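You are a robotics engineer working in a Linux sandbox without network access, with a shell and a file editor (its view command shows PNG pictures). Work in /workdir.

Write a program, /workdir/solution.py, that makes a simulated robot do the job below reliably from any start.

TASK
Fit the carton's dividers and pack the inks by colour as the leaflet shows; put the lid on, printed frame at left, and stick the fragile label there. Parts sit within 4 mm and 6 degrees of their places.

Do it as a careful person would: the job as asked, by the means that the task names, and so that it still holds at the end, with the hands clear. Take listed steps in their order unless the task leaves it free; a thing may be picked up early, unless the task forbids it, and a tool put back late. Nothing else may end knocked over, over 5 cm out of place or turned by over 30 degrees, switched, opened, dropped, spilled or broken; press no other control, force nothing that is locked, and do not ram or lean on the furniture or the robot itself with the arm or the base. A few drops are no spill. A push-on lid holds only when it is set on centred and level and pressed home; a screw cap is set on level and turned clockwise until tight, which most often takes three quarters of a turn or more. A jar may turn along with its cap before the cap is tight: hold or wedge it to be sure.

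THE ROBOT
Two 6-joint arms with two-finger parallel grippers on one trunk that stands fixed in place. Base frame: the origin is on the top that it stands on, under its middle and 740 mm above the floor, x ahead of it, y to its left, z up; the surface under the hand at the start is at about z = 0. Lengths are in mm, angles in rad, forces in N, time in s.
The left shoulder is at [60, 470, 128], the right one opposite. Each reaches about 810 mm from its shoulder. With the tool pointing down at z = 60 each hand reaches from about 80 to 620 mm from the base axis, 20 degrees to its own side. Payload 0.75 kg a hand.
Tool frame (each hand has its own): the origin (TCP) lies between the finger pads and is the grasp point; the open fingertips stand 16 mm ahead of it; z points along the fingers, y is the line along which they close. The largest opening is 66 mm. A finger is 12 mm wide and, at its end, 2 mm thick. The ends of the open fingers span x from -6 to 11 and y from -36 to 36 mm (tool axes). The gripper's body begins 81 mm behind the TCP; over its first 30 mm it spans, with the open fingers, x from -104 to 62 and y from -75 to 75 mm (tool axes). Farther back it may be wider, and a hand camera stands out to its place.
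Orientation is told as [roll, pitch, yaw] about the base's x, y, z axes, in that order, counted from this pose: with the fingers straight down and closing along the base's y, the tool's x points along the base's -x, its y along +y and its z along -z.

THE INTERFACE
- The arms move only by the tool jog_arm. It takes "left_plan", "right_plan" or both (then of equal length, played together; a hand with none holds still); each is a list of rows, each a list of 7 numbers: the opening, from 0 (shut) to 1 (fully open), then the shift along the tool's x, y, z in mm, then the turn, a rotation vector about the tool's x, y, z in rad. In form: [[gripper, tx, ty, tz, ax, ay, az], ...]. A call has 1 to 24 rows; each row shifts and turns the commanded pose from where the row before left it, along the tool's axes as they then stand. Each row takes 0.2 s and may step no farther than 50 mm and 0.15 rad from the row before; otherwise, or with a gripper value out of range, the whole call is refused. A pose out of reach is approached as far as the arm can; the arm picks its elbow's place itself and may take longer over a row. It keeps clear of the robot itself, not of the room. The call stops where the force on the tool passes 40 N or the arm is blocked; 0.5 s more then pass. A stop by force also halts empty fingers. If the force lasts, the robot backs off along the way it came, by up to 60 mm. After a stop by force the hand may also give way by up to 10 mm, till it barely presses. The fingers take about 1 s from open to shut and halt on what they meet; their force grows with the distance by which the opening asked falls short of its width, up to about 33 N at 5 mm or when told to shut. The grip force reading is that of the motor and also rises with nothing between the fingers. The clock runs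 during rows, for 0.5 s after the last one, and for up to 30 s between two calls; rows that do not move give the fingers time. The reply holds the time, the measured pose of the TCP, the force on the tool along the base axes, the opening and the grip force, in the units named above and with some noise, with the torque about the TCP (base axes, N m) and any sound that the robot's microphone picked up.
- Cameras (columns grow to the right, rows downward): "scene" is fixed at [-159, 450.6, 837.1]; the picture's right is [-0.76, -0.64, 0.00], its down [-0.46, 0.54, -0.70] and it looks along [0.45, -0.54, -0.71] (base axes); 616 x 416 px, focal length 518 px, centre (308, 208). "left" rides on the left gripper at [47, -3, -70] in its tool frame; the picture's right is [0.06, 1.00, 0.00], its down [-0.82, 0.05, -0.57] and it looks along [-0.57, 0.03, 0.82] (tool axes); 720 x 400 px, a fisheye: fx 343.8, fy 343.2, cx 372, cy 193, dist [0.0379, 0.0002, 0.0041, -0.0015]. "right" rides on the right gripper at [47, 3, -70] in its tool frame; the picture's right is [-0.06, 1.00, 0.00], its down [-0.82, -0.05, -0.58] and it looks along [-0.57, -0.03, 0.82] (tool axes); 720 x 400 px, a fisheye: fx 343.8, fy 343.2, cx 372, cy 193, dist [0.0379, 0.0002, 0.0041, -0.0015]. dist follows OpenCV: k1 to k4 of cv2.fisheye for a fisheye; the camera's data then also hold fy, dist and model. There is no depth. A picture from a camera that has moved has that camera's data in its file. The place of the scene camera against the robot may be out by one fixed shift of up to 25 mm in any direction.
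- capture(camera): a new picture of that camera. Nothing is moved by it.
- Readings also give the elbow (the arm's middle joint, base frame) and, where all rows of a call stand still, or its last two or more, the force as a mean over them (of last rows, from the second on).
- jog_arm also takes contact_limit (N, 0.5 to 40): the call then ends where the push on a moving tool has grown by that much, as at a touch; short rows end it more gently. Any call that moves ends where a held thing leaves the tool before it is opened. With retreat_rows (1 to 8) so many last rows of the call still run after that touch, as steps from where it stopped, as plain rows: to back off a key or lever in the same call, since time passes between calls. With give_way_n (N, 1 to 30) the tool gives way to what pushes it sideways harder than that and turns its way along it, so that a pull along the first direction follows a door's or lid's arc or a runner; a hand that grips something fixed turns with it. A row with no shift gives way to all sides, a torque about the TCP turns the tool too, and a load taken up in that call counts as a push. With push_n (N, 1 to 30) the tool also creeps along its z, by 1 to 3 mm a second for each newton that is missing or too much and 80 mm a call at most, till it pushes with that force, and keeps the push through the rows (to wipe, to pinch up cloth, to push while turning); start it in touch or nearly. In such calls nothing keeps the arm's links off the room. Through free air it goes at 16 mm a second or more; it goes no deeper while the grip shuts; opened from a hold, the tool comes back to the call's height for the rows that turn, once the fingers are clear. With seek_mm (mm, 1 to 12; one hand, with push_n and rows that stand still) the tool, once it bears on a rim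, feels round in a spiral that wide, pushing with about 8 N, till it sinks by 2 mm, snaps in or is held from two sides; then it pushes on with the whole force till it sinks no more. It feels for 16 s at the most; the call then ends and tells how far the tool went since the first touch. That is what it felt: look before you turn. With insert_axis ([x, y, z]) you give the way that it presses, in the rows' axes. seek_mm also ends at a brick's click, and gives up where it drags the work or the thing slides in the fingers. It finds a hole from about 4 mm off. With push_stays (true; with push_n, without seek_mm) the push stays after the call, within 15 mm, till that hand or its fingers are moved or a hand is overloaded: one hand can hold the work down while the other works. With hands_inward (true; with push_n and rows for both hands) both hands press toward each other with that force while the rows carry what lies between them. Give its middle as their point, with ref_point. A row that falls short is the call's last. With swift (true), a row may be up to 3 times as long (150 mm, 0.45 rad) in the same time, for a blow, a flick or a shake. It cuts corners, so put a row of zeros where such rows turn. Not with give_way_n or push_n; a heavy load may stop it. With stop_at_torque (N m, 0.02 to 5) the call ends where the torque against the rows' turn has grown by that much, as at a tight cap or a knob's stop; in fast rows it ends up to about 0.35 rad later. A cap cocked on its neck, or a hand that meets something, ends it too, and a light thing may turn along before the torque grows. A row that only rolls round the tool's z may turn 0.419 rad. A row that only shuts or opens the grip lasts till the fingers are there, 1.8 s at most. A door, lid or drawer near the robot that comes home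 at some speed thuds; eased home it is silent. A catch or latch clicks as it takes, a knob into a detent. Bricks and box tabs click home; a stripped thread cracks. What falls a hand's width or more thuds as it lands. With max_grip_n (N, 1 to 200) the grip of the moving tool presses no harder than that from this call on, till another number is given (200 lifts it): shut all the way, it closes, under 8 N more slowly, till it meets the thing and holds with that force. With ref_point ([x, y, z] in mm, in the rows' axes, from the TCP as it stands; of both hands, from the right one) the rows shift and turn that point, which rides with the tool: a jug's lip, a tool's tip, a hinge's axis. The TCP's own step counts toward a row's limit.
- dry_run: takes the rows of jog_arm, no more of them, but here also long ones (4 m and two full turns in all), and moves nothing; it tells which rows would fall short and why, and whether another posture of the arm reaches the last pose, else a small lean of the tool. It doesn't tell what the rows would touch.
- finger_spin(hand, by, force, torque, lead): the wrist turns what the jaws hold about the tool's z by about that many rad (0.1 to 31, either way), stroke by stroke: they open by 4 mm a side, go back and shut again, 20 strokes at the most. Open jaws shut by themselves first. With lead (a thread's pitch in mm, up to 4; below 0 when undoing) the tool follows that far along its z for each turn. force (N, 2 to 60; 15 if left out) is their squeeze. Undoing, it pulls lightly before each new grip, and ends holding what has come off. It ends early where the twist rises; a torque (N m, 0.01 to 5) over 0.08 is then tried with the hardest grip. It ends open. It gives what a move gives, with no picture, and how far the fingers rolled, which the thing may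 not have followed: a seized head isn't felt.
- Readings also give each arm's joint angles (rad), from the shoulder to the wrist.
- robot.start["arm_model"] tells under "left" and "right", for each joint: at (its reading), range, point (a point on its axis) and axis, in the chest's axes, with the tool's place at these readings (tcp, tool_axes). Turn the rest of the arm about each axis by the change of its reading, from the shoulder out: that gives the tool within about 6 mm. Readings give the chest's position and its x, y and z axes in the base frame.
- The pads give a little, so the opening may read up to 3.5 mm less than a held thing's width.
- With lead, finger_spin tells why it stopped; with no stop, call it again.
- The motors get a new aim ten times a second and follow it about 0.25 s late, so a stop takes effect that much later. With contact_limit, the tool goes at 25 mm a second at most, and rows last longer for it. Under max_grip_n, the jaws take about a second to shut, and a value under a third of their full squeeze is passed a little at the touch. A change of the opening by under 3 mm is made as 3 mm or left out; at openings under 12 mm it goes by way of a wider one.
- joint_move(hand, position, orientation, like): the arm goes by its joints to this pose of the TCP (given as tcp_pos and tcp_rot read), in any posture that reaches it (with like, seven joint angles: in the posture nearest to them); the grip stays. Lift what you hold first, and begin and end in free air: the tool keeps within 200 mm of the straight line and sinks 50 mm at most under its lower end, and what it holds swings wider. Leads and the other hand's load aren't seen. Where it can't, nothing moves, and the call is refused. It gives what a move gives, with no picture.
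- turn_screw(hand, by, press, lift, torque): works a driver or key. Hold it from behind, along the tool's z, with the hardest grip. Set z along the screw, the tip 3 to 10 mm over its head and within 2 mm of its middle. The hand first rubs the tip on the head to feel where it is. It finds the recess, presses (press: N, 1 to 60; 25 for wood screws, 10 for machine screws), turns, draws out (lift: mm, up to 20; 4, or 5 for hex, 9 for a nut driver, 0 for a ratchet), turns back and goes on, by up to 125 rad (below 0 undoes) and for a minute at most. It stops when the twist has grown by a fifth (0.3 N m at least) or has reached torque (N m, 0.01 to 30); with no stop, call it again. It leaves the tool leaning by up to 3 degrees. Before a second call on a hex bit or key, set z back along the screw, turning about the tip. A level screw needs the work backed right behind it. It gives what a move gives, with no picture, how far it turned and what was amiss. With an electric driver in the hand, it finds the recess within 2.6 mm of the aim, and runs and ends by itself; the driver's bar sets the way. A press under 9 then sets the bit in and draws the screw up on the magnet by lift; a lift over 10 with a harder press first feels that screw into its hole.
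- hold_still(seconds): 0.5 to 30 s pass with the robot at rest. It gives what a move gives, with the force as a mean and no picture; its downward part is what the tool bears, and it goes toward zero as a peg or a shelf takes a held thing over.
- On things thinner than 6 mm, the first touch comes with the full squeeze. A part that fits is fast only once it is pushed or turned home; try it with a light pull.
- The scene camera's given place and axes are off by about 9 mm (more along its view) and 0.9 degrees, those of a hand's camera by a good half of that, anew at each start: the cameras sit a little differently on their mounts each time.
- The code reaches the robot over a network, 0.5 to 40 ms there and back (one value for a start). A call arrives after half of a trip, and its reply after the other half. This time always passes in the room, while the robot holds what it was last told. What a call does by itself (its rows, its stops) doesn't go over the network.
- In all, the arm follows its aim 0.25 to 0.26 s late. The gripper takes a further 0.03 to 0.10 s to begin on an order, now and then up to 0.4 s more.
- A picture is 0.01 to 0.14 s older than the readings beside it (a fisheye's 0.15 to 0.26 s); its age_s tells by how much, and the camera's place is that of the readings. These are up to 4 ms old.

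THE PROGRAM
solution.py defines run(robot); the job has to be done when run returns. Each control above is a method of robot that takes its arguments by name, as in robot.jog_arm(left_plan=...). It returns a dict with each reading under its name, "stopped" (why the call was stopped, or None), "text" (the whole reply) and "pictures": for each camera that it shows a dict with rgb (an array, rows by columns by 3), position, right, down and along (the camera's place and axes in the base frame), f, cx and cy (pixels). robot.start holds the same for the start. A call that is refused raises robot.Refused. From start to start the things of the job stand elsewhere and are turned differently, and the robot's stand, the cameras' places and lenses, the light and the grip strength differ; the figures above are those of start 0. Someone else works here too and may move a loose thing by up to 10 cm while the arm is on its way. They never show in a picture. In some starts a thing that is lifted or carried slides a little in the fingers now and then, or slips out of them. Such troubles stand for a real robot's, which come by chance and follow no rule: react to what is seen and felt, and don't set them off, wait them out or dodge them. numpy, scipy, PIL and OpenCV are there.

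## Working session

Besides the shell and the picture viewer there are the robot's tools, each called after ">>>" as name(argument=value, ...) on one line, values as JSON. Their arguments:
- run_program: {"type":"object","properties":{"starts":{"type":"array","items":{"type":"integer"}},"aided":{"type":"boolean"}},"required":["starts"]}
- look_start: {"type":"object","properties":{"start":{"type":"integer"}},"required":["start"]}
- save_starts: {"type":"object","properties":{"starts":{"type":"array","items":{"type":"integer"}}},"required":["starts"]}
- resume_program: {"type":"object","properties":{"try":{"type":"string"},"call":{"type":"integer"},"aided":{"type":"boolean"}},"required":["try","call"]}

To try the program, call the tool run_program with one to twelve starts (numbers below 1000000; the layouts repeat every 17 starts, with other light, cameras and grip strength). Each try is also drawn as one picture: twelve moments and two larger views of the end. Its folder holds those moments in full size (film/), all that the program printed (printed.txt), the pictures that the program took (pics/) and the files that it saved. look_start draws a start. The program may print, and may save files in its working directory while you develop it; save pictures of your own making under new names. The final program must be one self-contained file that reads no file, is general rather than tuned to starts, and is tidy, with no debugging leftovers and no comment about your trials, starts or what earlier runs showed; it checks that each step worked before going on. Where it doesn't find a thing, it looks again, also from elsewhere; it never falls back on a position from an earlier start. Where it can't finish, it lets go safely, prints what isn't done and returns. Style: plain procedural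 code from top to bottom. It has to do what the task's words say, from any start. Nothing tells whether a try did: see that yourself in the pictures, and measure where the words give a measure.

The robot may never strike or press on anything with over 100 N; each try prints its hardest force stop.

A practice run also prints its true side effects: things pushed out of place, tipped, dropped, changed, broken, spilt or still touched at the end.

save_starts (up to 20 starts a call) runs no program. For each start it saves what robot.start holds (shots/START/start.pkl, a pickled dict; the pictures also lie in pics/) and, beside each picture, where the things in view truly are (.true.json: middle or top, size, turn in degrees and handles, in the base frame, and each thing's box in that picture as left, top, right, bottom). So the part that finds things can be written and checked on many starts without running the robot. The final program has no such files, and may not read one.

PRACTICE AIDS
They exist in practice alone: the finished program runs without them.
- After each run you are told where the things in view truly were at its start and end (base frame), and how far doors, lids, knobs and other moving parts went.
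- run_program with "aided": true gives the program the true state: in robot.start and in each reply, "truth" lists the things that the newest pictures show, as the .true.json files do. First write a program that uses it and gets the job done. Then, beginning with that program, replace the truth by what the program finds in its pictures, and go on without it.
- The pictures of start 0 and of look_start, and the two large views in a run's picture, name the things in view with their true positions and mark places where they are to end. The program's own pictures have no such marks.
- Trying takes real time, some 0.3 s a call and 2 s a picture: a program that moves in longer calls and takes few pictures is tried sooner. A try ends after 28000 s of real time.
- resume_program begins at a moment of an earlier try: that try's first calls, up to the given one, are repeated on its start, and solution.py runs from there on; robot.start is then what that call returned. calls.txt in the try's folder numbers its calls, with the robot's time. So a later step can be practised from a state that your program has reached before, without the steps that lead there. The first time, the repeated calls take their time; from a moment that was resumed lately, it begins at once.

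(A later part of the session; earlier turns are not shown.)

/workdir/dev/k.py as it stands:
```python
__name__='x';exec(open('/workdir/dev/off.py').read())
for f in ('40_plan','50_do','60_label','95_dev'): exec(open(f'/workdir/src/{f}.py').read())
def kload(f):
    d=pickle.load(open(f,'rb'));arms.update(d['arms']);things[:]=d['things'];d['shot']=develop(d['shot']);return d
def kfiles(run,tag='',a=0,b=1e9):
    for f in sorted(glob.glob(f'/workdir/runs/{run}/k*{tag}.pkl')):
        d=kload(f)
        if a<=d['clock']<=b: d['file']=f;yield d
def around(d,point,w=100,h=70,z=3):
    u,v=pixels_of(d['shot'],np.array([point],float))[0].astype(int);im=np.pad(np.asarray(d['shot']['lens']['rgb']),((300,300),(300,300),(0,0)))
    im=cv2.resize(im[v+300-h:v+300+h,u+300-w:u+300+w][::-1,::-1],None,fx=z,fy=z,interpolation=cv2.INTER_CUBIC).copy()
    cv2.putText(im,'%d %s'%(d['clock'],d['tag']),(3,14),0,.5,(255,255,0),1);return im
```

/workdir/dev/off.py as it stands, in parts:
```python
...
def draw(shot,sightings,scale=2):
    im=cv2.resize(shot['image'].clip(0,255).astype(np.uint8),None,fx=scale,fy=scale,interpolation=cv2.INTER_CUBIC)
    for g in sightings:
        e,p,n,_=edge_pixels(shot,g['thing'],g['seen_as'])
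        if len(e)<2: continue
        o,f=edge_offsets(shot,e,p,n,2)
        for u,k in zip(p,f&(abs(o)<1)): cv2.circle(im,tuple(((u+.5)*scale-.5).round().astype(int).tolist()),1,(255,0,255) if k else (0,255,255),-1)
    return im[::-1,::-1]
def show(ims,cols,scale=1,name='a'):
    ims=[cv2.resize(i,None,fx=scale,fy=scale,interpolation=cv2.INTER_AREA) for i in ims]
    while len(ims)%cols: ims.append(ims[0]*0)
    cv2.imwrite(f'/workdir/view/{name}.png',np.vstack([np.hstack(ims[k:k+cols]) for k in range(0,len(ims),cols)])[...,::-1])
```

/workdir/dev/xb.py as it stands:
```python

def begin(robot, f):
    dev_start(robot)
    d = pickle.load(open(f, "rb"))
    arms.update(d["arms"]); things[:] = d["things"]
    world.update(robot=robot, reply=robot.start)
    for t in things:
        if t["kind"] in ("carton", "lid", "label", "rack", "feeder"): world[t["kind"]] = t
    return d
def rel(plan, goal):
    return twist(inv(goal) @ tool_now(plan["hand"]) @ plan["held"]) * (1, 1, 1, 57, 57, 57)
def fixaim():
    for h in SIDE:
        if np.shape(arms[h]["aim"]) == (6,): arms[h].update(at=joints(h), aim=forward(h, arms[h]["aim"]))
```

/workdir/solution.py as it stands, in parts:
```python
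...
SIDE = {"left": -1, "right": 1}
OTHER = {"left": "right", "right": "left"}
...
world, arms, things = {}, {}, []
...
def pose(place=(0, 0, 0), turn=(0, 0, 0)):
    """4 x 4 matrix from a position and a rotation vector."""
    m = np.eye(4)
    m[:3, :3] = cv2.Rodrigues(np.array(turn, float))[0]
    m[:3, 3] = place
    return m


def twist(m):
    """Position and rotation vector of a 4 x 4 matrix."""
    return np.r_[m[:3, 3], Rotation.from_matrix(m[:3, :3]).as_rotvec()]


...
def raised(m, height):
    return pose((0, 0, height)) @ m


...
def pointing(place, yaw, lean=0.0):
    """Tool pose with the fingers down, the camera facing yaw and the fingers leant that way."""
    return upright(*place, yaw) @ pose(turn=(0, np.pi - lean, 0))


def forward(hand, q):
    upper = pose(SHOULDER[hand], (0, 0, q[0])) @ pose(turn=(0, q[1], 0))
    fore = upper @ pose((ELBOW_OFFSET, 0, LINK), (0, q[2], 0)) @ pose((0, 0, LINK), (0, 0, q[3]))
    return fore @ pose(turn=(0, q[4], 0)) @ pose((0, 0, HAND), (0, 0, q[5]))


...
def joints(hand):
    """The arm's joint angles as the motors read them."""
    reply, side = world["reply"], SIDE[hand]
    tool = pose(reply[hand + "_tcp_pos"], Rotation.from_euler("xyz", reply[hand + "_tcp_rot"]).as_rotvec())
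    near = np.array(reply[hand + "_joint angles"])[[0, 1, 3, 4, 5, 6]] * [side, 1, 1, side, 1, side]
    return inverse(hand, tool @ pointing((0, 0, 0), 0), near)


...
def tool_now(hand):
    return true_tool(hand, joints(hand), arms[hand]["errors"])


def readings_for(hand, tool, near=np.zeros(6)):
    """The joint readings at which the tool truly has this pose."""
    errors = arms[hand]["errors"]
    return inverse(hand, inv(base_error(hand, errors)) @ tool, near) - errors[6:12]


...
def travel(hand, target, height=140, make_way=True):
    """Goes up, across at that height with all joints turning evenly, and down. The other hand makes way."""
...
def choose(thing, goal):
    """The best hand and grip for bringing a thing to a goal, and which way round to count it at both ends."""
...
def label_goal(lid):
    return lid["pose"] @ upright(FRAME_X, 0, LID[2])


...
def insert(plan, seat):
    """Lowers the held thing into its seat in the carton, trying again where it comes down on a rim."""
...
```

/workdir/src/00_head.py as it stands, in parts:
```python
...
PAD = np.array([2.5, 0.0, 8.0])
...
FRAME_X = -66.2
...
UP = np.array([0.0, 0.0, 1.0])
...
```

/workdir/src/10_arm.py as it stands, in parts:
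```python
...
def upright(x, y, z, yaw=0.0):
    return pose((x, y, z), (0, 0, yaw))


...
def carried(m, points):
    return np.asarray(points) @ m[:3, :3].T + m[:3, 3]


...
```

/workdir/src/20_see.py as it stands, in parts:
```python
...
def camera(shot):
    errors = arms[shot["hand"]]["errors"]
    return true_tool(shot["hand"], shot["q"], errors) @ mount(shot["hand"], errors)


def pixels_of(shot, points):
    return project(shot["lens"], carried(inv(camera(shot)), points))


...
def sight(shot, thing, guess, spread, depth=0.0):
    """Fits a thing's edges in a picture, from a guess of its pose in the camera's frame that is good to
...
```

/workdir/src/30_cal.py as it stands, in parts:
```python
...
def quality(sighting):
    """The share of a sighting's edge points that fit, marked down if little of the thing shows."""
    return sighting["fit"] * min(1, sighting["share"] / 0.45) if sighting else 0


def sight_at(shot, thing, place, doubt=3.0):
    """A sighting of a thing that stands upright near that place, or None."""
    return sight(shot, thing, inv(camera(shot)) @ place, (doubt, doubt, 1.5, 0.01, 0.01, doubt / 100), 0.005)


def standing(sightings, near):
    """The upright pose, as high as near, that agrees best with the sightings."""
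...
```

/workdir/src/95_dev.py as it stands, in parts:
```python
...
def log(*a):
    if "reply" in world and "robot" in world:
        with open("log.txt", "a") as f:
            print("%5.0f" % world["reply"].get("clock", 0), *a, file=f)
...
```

View /workdir/view/a.png

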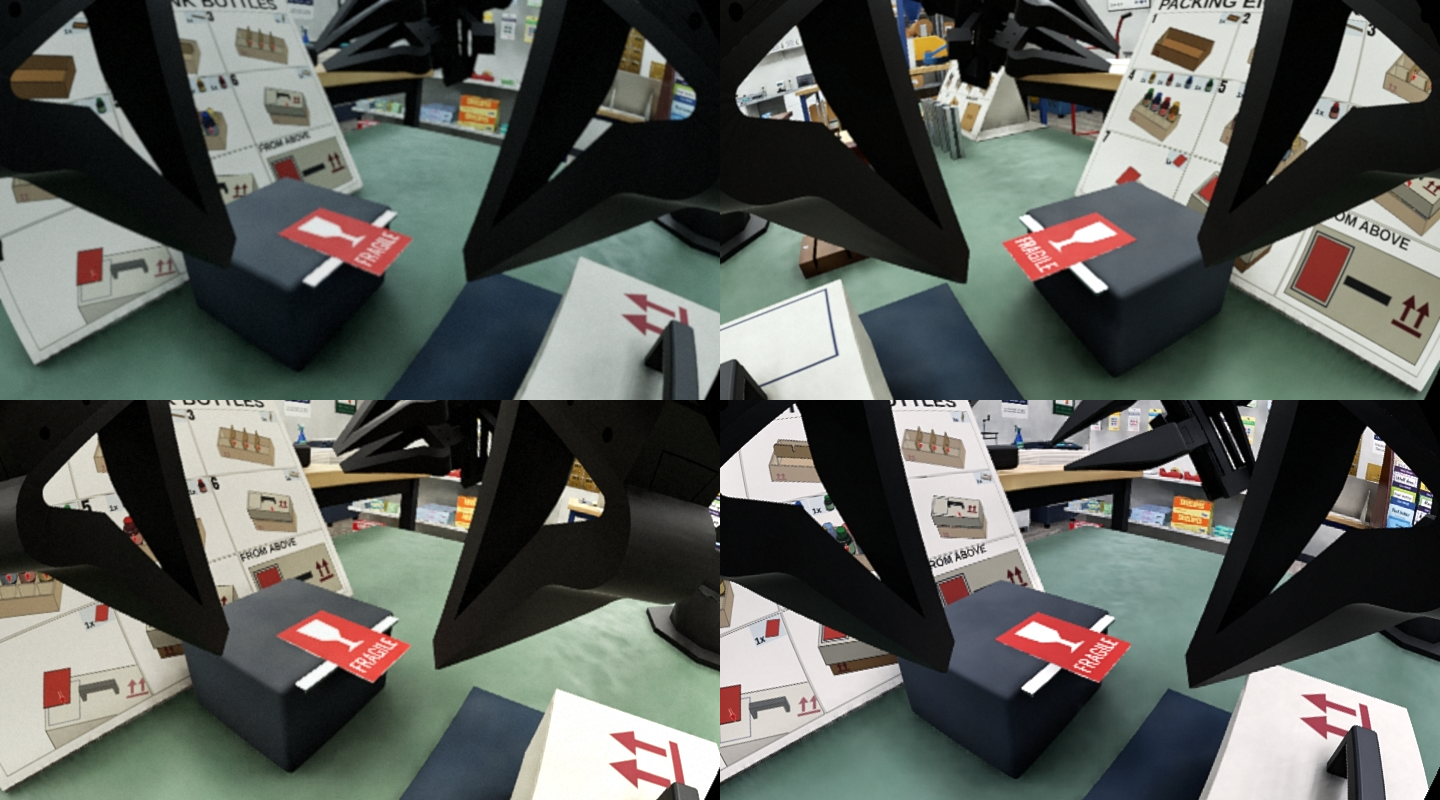

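```bash
cd /workdir && sed -n '/^def drive/,/^def rows_needed/p' runs/018_start17/solution.py; cat > dev/y5.py <<'E'
exec(open('/workdir/dev/k.py').read())
for s in (17,26,28,18,20,21,23,25):
    for d in kfiles(f'018_start{s}','hover',640):
        if d['thing']['kind']=='label':
            h=OTHER[d['shot']['hand']];a=arms[h]
            print(s,h,np.round(a['aim'],2))
    for d in kfiles(f'018_start{s}','label',640):
            h=OTHER[d['shot']['hand']];a=arms[h]
            print('    lay',np.round(a['aim'],2), 'take', readings_for(h,d['plan']['from']@d['plan']['grip']))
E
python3 dev/y5.py; ls runs/018_start17/k07*
```

```text
def drive(hand, path, free=True, **options):
    """Takes the arm through these joint readings. Tells whether it got to the end without a stop."""
    arm, rows = arms[hand], []
    last, aim = joints(hand), forward(hand, arm["aim"])
    for q in path:
        going = np.abs(q - last) > 0.0012
        arm["way"], last = np.where(going, np.sign(q - last), arm["way"]), np.where(going, q, last)
        arm["aim"] = last + lead(hand, last, arm["way"])
        step, aim = inv(aim) @ forward(hand, arm["aim"]), forward(hand, arm["aim"])
        rows.append([arm["opening"] / FULL_OPENING, *twist(step).tolist()])
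    for first in range(0, len(rows), 24):
        world["reply"] = world["robot"].jog_arm(**{hand + "_plan": rows[first:first + 24]}, **options)
        if world["reply"]["stopped"]:
            log("      STOP", hand, world["reply"]["stopped"][:150])
            arm["way"], free = np.zeros(6), True
            break
    if free:
        arm["aim"] = joints(hand) + lead(hand, joints(hand), arm["way"])
    if arm["holds"] and world["reply"][hand + "_opening"] < 0.4 * arm["holds"]["width"] - 0.3:
        raise Slipped(hand)
    return not world["reply"]["stopped"]


def rows_needed(start, end, step):
17 right [ 0.75  0.26  1.73 -0.06  0.02  1.08]
    lay [ 1.13  0.25  1.72 -3.04 -0.17  0.3 ] take [ 0.76  0.51  2.04 -0.37 -0.86  1.84]
26 left [-0.69  0.25  1.75 -0.02  0.02 -0.9 ]
    lay [-1.32  0.09  2.39 -0.63 -0.54 -1.15] take [-0.68  0.49  2.09  0.56 -0.87 -1.85]
28 right [0.72 0.18 1.82 0.14 0.03 0.84]
    lay [ 1.33  0.42  1.84  0.89 -0.38  0.9 ] take [ 0.73  0.48  2.1  -0.31 -0.88  1.77]
18 left [-0.39  0.53  1.96  1.43 -1.25  0.93]
    lay [-1.05  0.04  2.45  0.42 -0.55  1.31] take [-0.46  0.57  1.91  1.37 -1.2   0.93]
20 right [ 0.38  0.34  2.35 -0.93 -1.1   1.95]
    lay [ 1.32  0.28  2.1   0.57 -0.45  1.16] take [ 0.46  0.41  2.27 -0.86 -1.06  1.95]
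21 left [-0.69  0.45  2.11  0.83 -1.    1.07]
    lay [-1.19  0.06  2.39  0.18 -0.54  1.38] take [-0.74  0.53  2.    0.8  -0.96  1.06]
23 right [ 0.82  0.2   1.78 -0.37  0.03 -0.88]
    lay [ 1.4   0.42  1.79 -2.16  0.35  0.82] take [ 0.84  0.49  2.07 -0.34 -0.89 -1.35]
25 left [-0.72  0.44  2.15  0.77 -1.    1.25]
    lay [-1.14  0.07  2.41  0.36 -0.55  1.39] take [-0.77  0.51  2.04  0.75 -0.95  1.23]
runs/018_start17/k070_look.pkl
runs/018_start17/k071_hover.pkl
runs/018_start17/k072_watch.pkl
runs/018_start17/k073_look.pkl
runs/018_start17/k074_seated.pkl
runs/018_start17/k075_look.pkl
runs/018_start17/k076_hover.pkl
runs/018_start17/k077_watch.pkl
runs/018_start17/k078_label.pkl
```

```bash
cd /workdir && cat > dev/x8.py <<'E'

def run(robot):
    d = begin(robot, "/workdir/runs/018_start17/k075_look.pkl")
    fixaim()
    np.set_printoptions(precision=2, suppress=True)
    real = robot.jog_arm
    class R:
        def jog_arm(self, **k):
            r = real(**k); log(len(list(k.values())[0]), r["stopped"], r["text"][:420].replace("\n", " | "), r["right_joint angles"]); return r
        def __getattr__(self, n): return getattr(robot, n)
    world["robot"] = R()
    label = d["thing"]; lid = world["lid"]
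    plan = choose(label, label_goal(lid)); hand = plan["hand"]
    target = label["pose"] @ plan["grip"]
    log(hand, joints(hand), readings_for(hand, target))
    arms[hand]["opening"] = 16
    travel(hand, target @ pose((0, 0, -32)), 190)
    log(joints(hand), twist(inv(target) @ tool_now(hand)))
    q = readings_for(hand, raised(target @ pose((0, 0, -32)), 110)); T = forward(hand, q); s = SIDE[hand]
    like = np.insert(q * [s, 1, 1, s, 1, s], 2, 0)
    try:
        r = robot.joint_move(hand=hand, position=T[:3, 3].tolist(), orientation=Rotation.from_matrix((T @ inv(pointing((0, 0, 0), 0)))[:3, :3]).as_euler("xyz").tolist(), like=like.tolist())
        world["reply"] = r
        log("JM", r["stopped"], r["text"][:500], q, joints(hand))
    except robot.Refused as e:
        log("refused", e)
E
cat src/[0-8]*.py src/95_dev.py dev/xb.py dev/x8.py > solution.py
```

```text
(no output)
```

>>> resume_program(try="018_start17", call=495, aided=true)

```text
start 17: the program ran to its end; ended at 714 s after 3 calls; force stops 0; side effects: none; picture: runs/023_start17/film.png
truly, at the start (base frame, mm): shallow carton middle [272.0, -87.0, 31.0], turned -169.0 degrees; long divider middle [372.0, 235.0, 29.0], turned -90.0 degrees; short divider middle [334.0, 235.0, 29.0], turned -90.0 degrees; short divider middle [296.0, 235.0, 29.0], turned -90.0 degrees; short divider middle [258.0, 235.0, 29.0], turned -90.0 degrees; red ink bottle middle [299.0, -437.0, 39.0], turned 81.0 degrees; yellow ink bottle middle [173.0, -299.0, 39.0], turned -73.0 degrees; green ink bottle middle [92.0, -43.0, 39.0], turned 1.0 degrees; blue ink bottle middle [489.0, -151.0, 39.0], turned -26.0 degrees; green ink bottle middle [281.0, -265.0, 39.0], turned 112.0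 degrees; blue ink bottle middle [388.0, -255.0, 39.0], turned 129.0 degrees; red ink bottle middle [225.0, -364.0, 39.0], turned -95.0 degrees; yellow ink bottle middle [494.0, -350.0, 39.0], turned -168.0 degrees; carton lid middle [585.0, 292.0, 38.0], turned -162.0 degrees; fragile label middle [442.0, -12.0, 75.0], turned -86.0 degrees; label feeder middle [488.0, -9.0, 38.0], turned -86.0 degrees
truly, at the end (base frame, mm): shallow carton middle [264.0, 42.0, 30.0], turned -96.0 degrees; long divider middle [264.0, 43.0, 30.0], turned -96.0 degrees; short divider middle [259.0, -2.0, 30.0], turned -5.0 degrees; short divider middle [264.0, 43.0, 30.0], turned -8.0 degrees; short divider middle [269.0, 87.0, 30.0], turned -5.0 degrees; green ink bottle middle [293.0, 109.0, 46.0], turned 135.0 degrees; blue ink bottle middle [234.0, -23.0, 46.0], turned 112.0 degrees; yellow ink bottle middle [245.0, 69.0, 46.0], turned -124.0 degrees; carton lid middle [264.0, 42.0, 74.0], turned -96.0 degrees; fragile label middle [442.0, -12.0, 75.0], turned -86.0 degrees; label feeder middle [488.0, -9.0, 38.0], turned -86.0 degrees; leaflet middle [669.0, -20.0, 133.0], turned -90.0 degrees
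```

```bash
cd /workdir && cat runs/023_start17/log.txt; cat runs/023_start17/printed.txt | tail; tail -4 runs/023_start17/calls.txt
```

```text
  706 right [ 0.81  0.58  1.06  0.15  1.26 -0.37] [ 0.77  0.51  2.03 -0.37 -0.86  1.84]
  706 24 None clock: 711.8 | left_tcp_pos: [189.9, 35.3, 246.5] | left_tcp_rot: [0.03, -0.028, 0.063] | left_wrist_force: [0.1, -1.4, -0.7] | left_moment: [0.01, -0.01, 0.03] | left_opening: 66.0 | left_grasp_force: 0.0 | left_joint angles: [1.295, 0.372, 0.0, 0.998, -0.035, 1.794, 1.351] | left_elbow: [105.0, 311.9, 386.0] | right_tcp_pos: [489.8, -65.3, 193.7] | right_tcp_rot: [1.065, -0.492, -0.562] | right_wrist_force: [4.2, 4.6, -0.8] | right_moment [0.756, 0.265, 0.0, 1.728, -0.122, 0.021, 1.145]
  712 11 None clock: 712.5 | left_tcp_pos: [189.8, 35.3, 246.6] | left_tcp_rot: [0.03, -0.028, 0.063] | left_wrist_force: [1.0, -2.3, 0.1] | left_moment: [-0.02, 0.0, 0.05] | left_opening: 66.0 | left_grasp_force: 0.1 | left_joint angles: [1.295, 0.37, 0.0, 0.998, -0.035, 1.794, 1.351] | left_elbow: [105.0, 311.9, 386.0] | right_tcp_pos: [489.7, -65.3, 193.8] | right_tcp_rot: [1.066, -0.489, -0.564] | right_wrist_force: [4.5, 4.1, 0.5] | right_moment: [- [0.756, 0.265, 0.0, 1.728, -0.112, 0.019, 1.136]
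  712 [ 0.76  0.26  1.73 -0.18  0.02  1.2 ] [-74.16 113.43  -6.68   0.37  -0.21  -0.52]
  714 JM None clock: 714.2
left_tcp_pos: [189.8, 35.3, 246.9]
left_tcp_rot: [0.028, -0.029, 0.063]
left_wrist_force: [0.3, -1.2, -1.2]
left_moment: [0.0, 0.02, 0.04]
left_opening: 66.0
left_grasp_force: 0.0
left_joint angles: [1.295, 0.37, 0.0, 0.998, -0.035, 1.794, 1.351]
left_elbow: [105.0, 311.9, 386.0]
right_tcp_pos: [405.8, -69.0, 182.4]
right_tcp_rot: [1.393, 0.075, -0.52]
right_wrist_force: [3.2, 3.5, -2.0]
right_moment: [-0.08, -0.01, -0.01]
right_opening: 17.3
right_grasp_force: 0.0
right_joint angle [ 0.74  0.15  2.1  -0.58 -0.61  2.09] [ 0.74  0.18  2.1  -0.58 -0.6   2.09]
495 706.5 s capture
496 711.8 s jog_arm
497 712.5 s jog_arm
498 714.2 s joint_move
```

```bash
cd /workdir; python3 dev/sum.py 017 30 | cut -c1-70; python3 dev/sum.py 018 30 | cut -c1-70; cat > dev/y6.py <<'E'
exec(open('/workdir/dev/k.py').read())
ims=[]
for r in ('017_start5','017_start7','018_start18','018_start20','018_start21','018_start23','018_start25'):
  for tag in ('watch','label'):
    for d in kfiles(r,tag,600):
        p=d['plan']
        if p and p['thing']['kind']=='label':
            shot=d['shot'];lid=[t for t in things if t['kind']=='lid'][0]
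            g=p['grip'];pad=carried(g,PAD);ax=np.cross(g[:3,2],UP);ax/=norm(ax);ang=np.arcsin(-g[2,2])
            flat=pose(pad,ax*ang)@pose(-pad)@g
            s=sight_at(shot,lid,lid['pose']);L=standing([s],lid['pose'])
            guess=inv(camera(shot))@d['tool']@inv(flat)
            m=sight(shot,p['thing'],guess,(5,5,3,.05,.05,.08))
            W=camera(shot)@m['seen_as'];G=camera(shot)@guess
            goal=L@upright(FRAME_X,0,50);virt=inv(goal)@d['tool']@p['held']
            dd=inv(goal)[:3,:3]@(carried(W,pad)-carried(G,pad));dc=inv(goal)[:3,:3]@(W[:3,3]-G[:3,3])
            print(r,tag,p['hand'],'pad',pad[:2],'q %.2f %.2f'%(m['fit'],quality(s)),'dpad',dd,'dcentre',dc,'rot',twist(inv(G)@W)[3:]*57,'virt',twist(virt)[[0,1,2,5]]*(1,1,1,57))
            im=draw(shot,[m],3);u,v=(np.array([720,400])-pixels_of(shot,W[None,:3,3])[0]).astype(int)*3
            ims.append(np.pad(im,((300,300),(300,300),(0,0)))[v+300-170:v+300+170,u+300-190:u+300+190].copy())
show(ims,5)
E
python3 dev/y6.py
```

```text
017_start5 829s label 0.2 -0.8 z88 yaw -1 lid z74 t0 | 228:h short 4; 
017_start7 767s label -0.8 1.2 z88 yaw 0 lid z74 t0 | 214:q carton ['0
018_start17 757s  | 226:BLOCKED short divider; 241:BLOCKED short divid
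018_start18 787s label -2.8 0.0 z88 yaw -1 lid z74 t0 | 223:BLOCKED sh
018_start19 361s label 119.5 -380.9 z75 yaw -60 lid z38 t0 | 176:BLOCK
018_start20 830s label 3.2 0.1 z88 yaw 2 lid z74 t0 | 183:BLOCKED long
018_start21 776s label -0.8 1.2 z88 yaw 0 lid z74 t0 | 184:BLOCKED lon
018_start23 848s label 1.2 -2.0 z88 yaw 3 lid z74 t0 | 411:BLOCKED blu
018_start25 820s label -1.8 -0.2 z88 yaw -1 lid z74 t0 | 219:BLOCKED s
018_start26 762s label -1.6 138.7 z2 yaw -9 lid z74 t0 | 275:OFF short
018_start28 761s label 143.2 177.0 z75 yaw 0 lid z74 t0 | 214:q carton
018_start30 566s label 302.3 394.3 z75 yaw 78 lid z38 t0 | 269:BLOCKED
017_start5 watch left pad [-13. -27.] q 0.89 0.77 dpad [ 2.55 -1.13  0.09] dcentre [ 1.8  -1.43 -1.66] rot [-3.9   0.35  0.02] virt [ 0.67 -1.14 35.88  0.26]
017_start5 label left pad [-13. -27.] q 0.73 0.74 dpad [-2.9   0.73 -2.15] dcentre [-1.23  0.93  1.83] rot [ 6.46 -5.53 -0.38] virt [ 0.52  0.33 -0.61  0.12]
017_start7 watch left pad [-13. -27.] q 0.90 0.78 dpad [ 0.94 -0.95  2.03] dcentre [-0.24 -1.03  0.5 ] rot [-3.99 -0.12  1.02] virt [ 0.52  0.75 36.48  0.32]
017_start7 label left pad [-13. -27.] q 0.76 0.75 dpad [-3.03  1.42 -0.71] dcentre [-2.23  2.    3.24] rot [ 6.98 -3.09  1.46] virt [ 1.92 -0.07  0.93  0.09]
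018_start18 watch left pad [-13. -27.] q 0.83 0.77 dpad [1.13 1.78 2.  ] dcentre [0.17 1.57 0.26] rot [-4.09  0.21  0.42] virt [-0.12 -1.16 36.07  0.03]
018_start18 label left pad [-13. -27.] q 0.72 0.75 dpad [-3.74  4.35  0.05] dcentre [-2.5   4.72  3.77] rot [ 6.2  -4.36  0.36] virt [ 0.99 -0.79  0.27  0.07]
018_start20 watch right pad [ 13. -27.] q 0.87 0.56 dpad [0.81 0.41 0.95] dcentre [ 1.5   0.02 -0.62] rot [-3.52 -0.44 -0.17] virt [ 1.96 -1.87 35.01  0.06]
018_start20 label right pad [ 13. -27.] q 0.59 0.61 dpad [ 0.9  13.6   2.35] dcentre [ 3.48 14.6   2.36] rot [-2.34  2.14 -5.14] virt [ 0.97 -0.15 -0.34  0.15]
018_start21 watch left pad [-13. -27.] q 0.83 0.81 dpad [1.44 0.64 1.18] dcentre [ 0.49  0.56 -0.18] rot [-3.57 -0.36  0.72] virt [ 1.83  1.44 37.62  0.34]
018_start21 label left pad [-13. -27.] q 0.64 0.76 dpad [-3.15  2.55 -0.63] dcentre [-1.8   3.05  4.44] rot [ 8.21 -5.95  1.01] virt [ 0.36 -0.88 -0.84  0.03]
018_start23 watch right pad [ 13. -27.] q 0.77 0.92 dpad [-0.49 -2.    1.17] dcentre [-0.86 -3.3  -0.6 ] rot [-3.67  0.01  2.66] virt [45.18 49.88 85.67  7.42]
018_start23 label right pad [ 13. -27.] q 0.64 0.63 dpad [-1.1  12.15  1.52] dcentre [ 0.54 12.72  1.37] rot [-1.05 -0.36 -3.12] virt [ 0.52  0.5  -0.42 -0.47]
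018_start25 watch left pad [-13. -27.] q 0.85 0.78 dpad [ 1.85 -0.06  0.51] dcentre [ 0.96 -0.25 -1.1 ] rot [-3.44  0.93  0.39] virt [-0.54  1.67 36.63  0.25]
018_start25 label left pad [-13. -27.] q 0.75 0.75 dpad [-2.65  1.41 -1.05] dcentre [-1.42  1.71  2.34] rot [ 5.86 -3.71  0.16] virt [ 0.81 -0.56  0.9   0.1 ]
```

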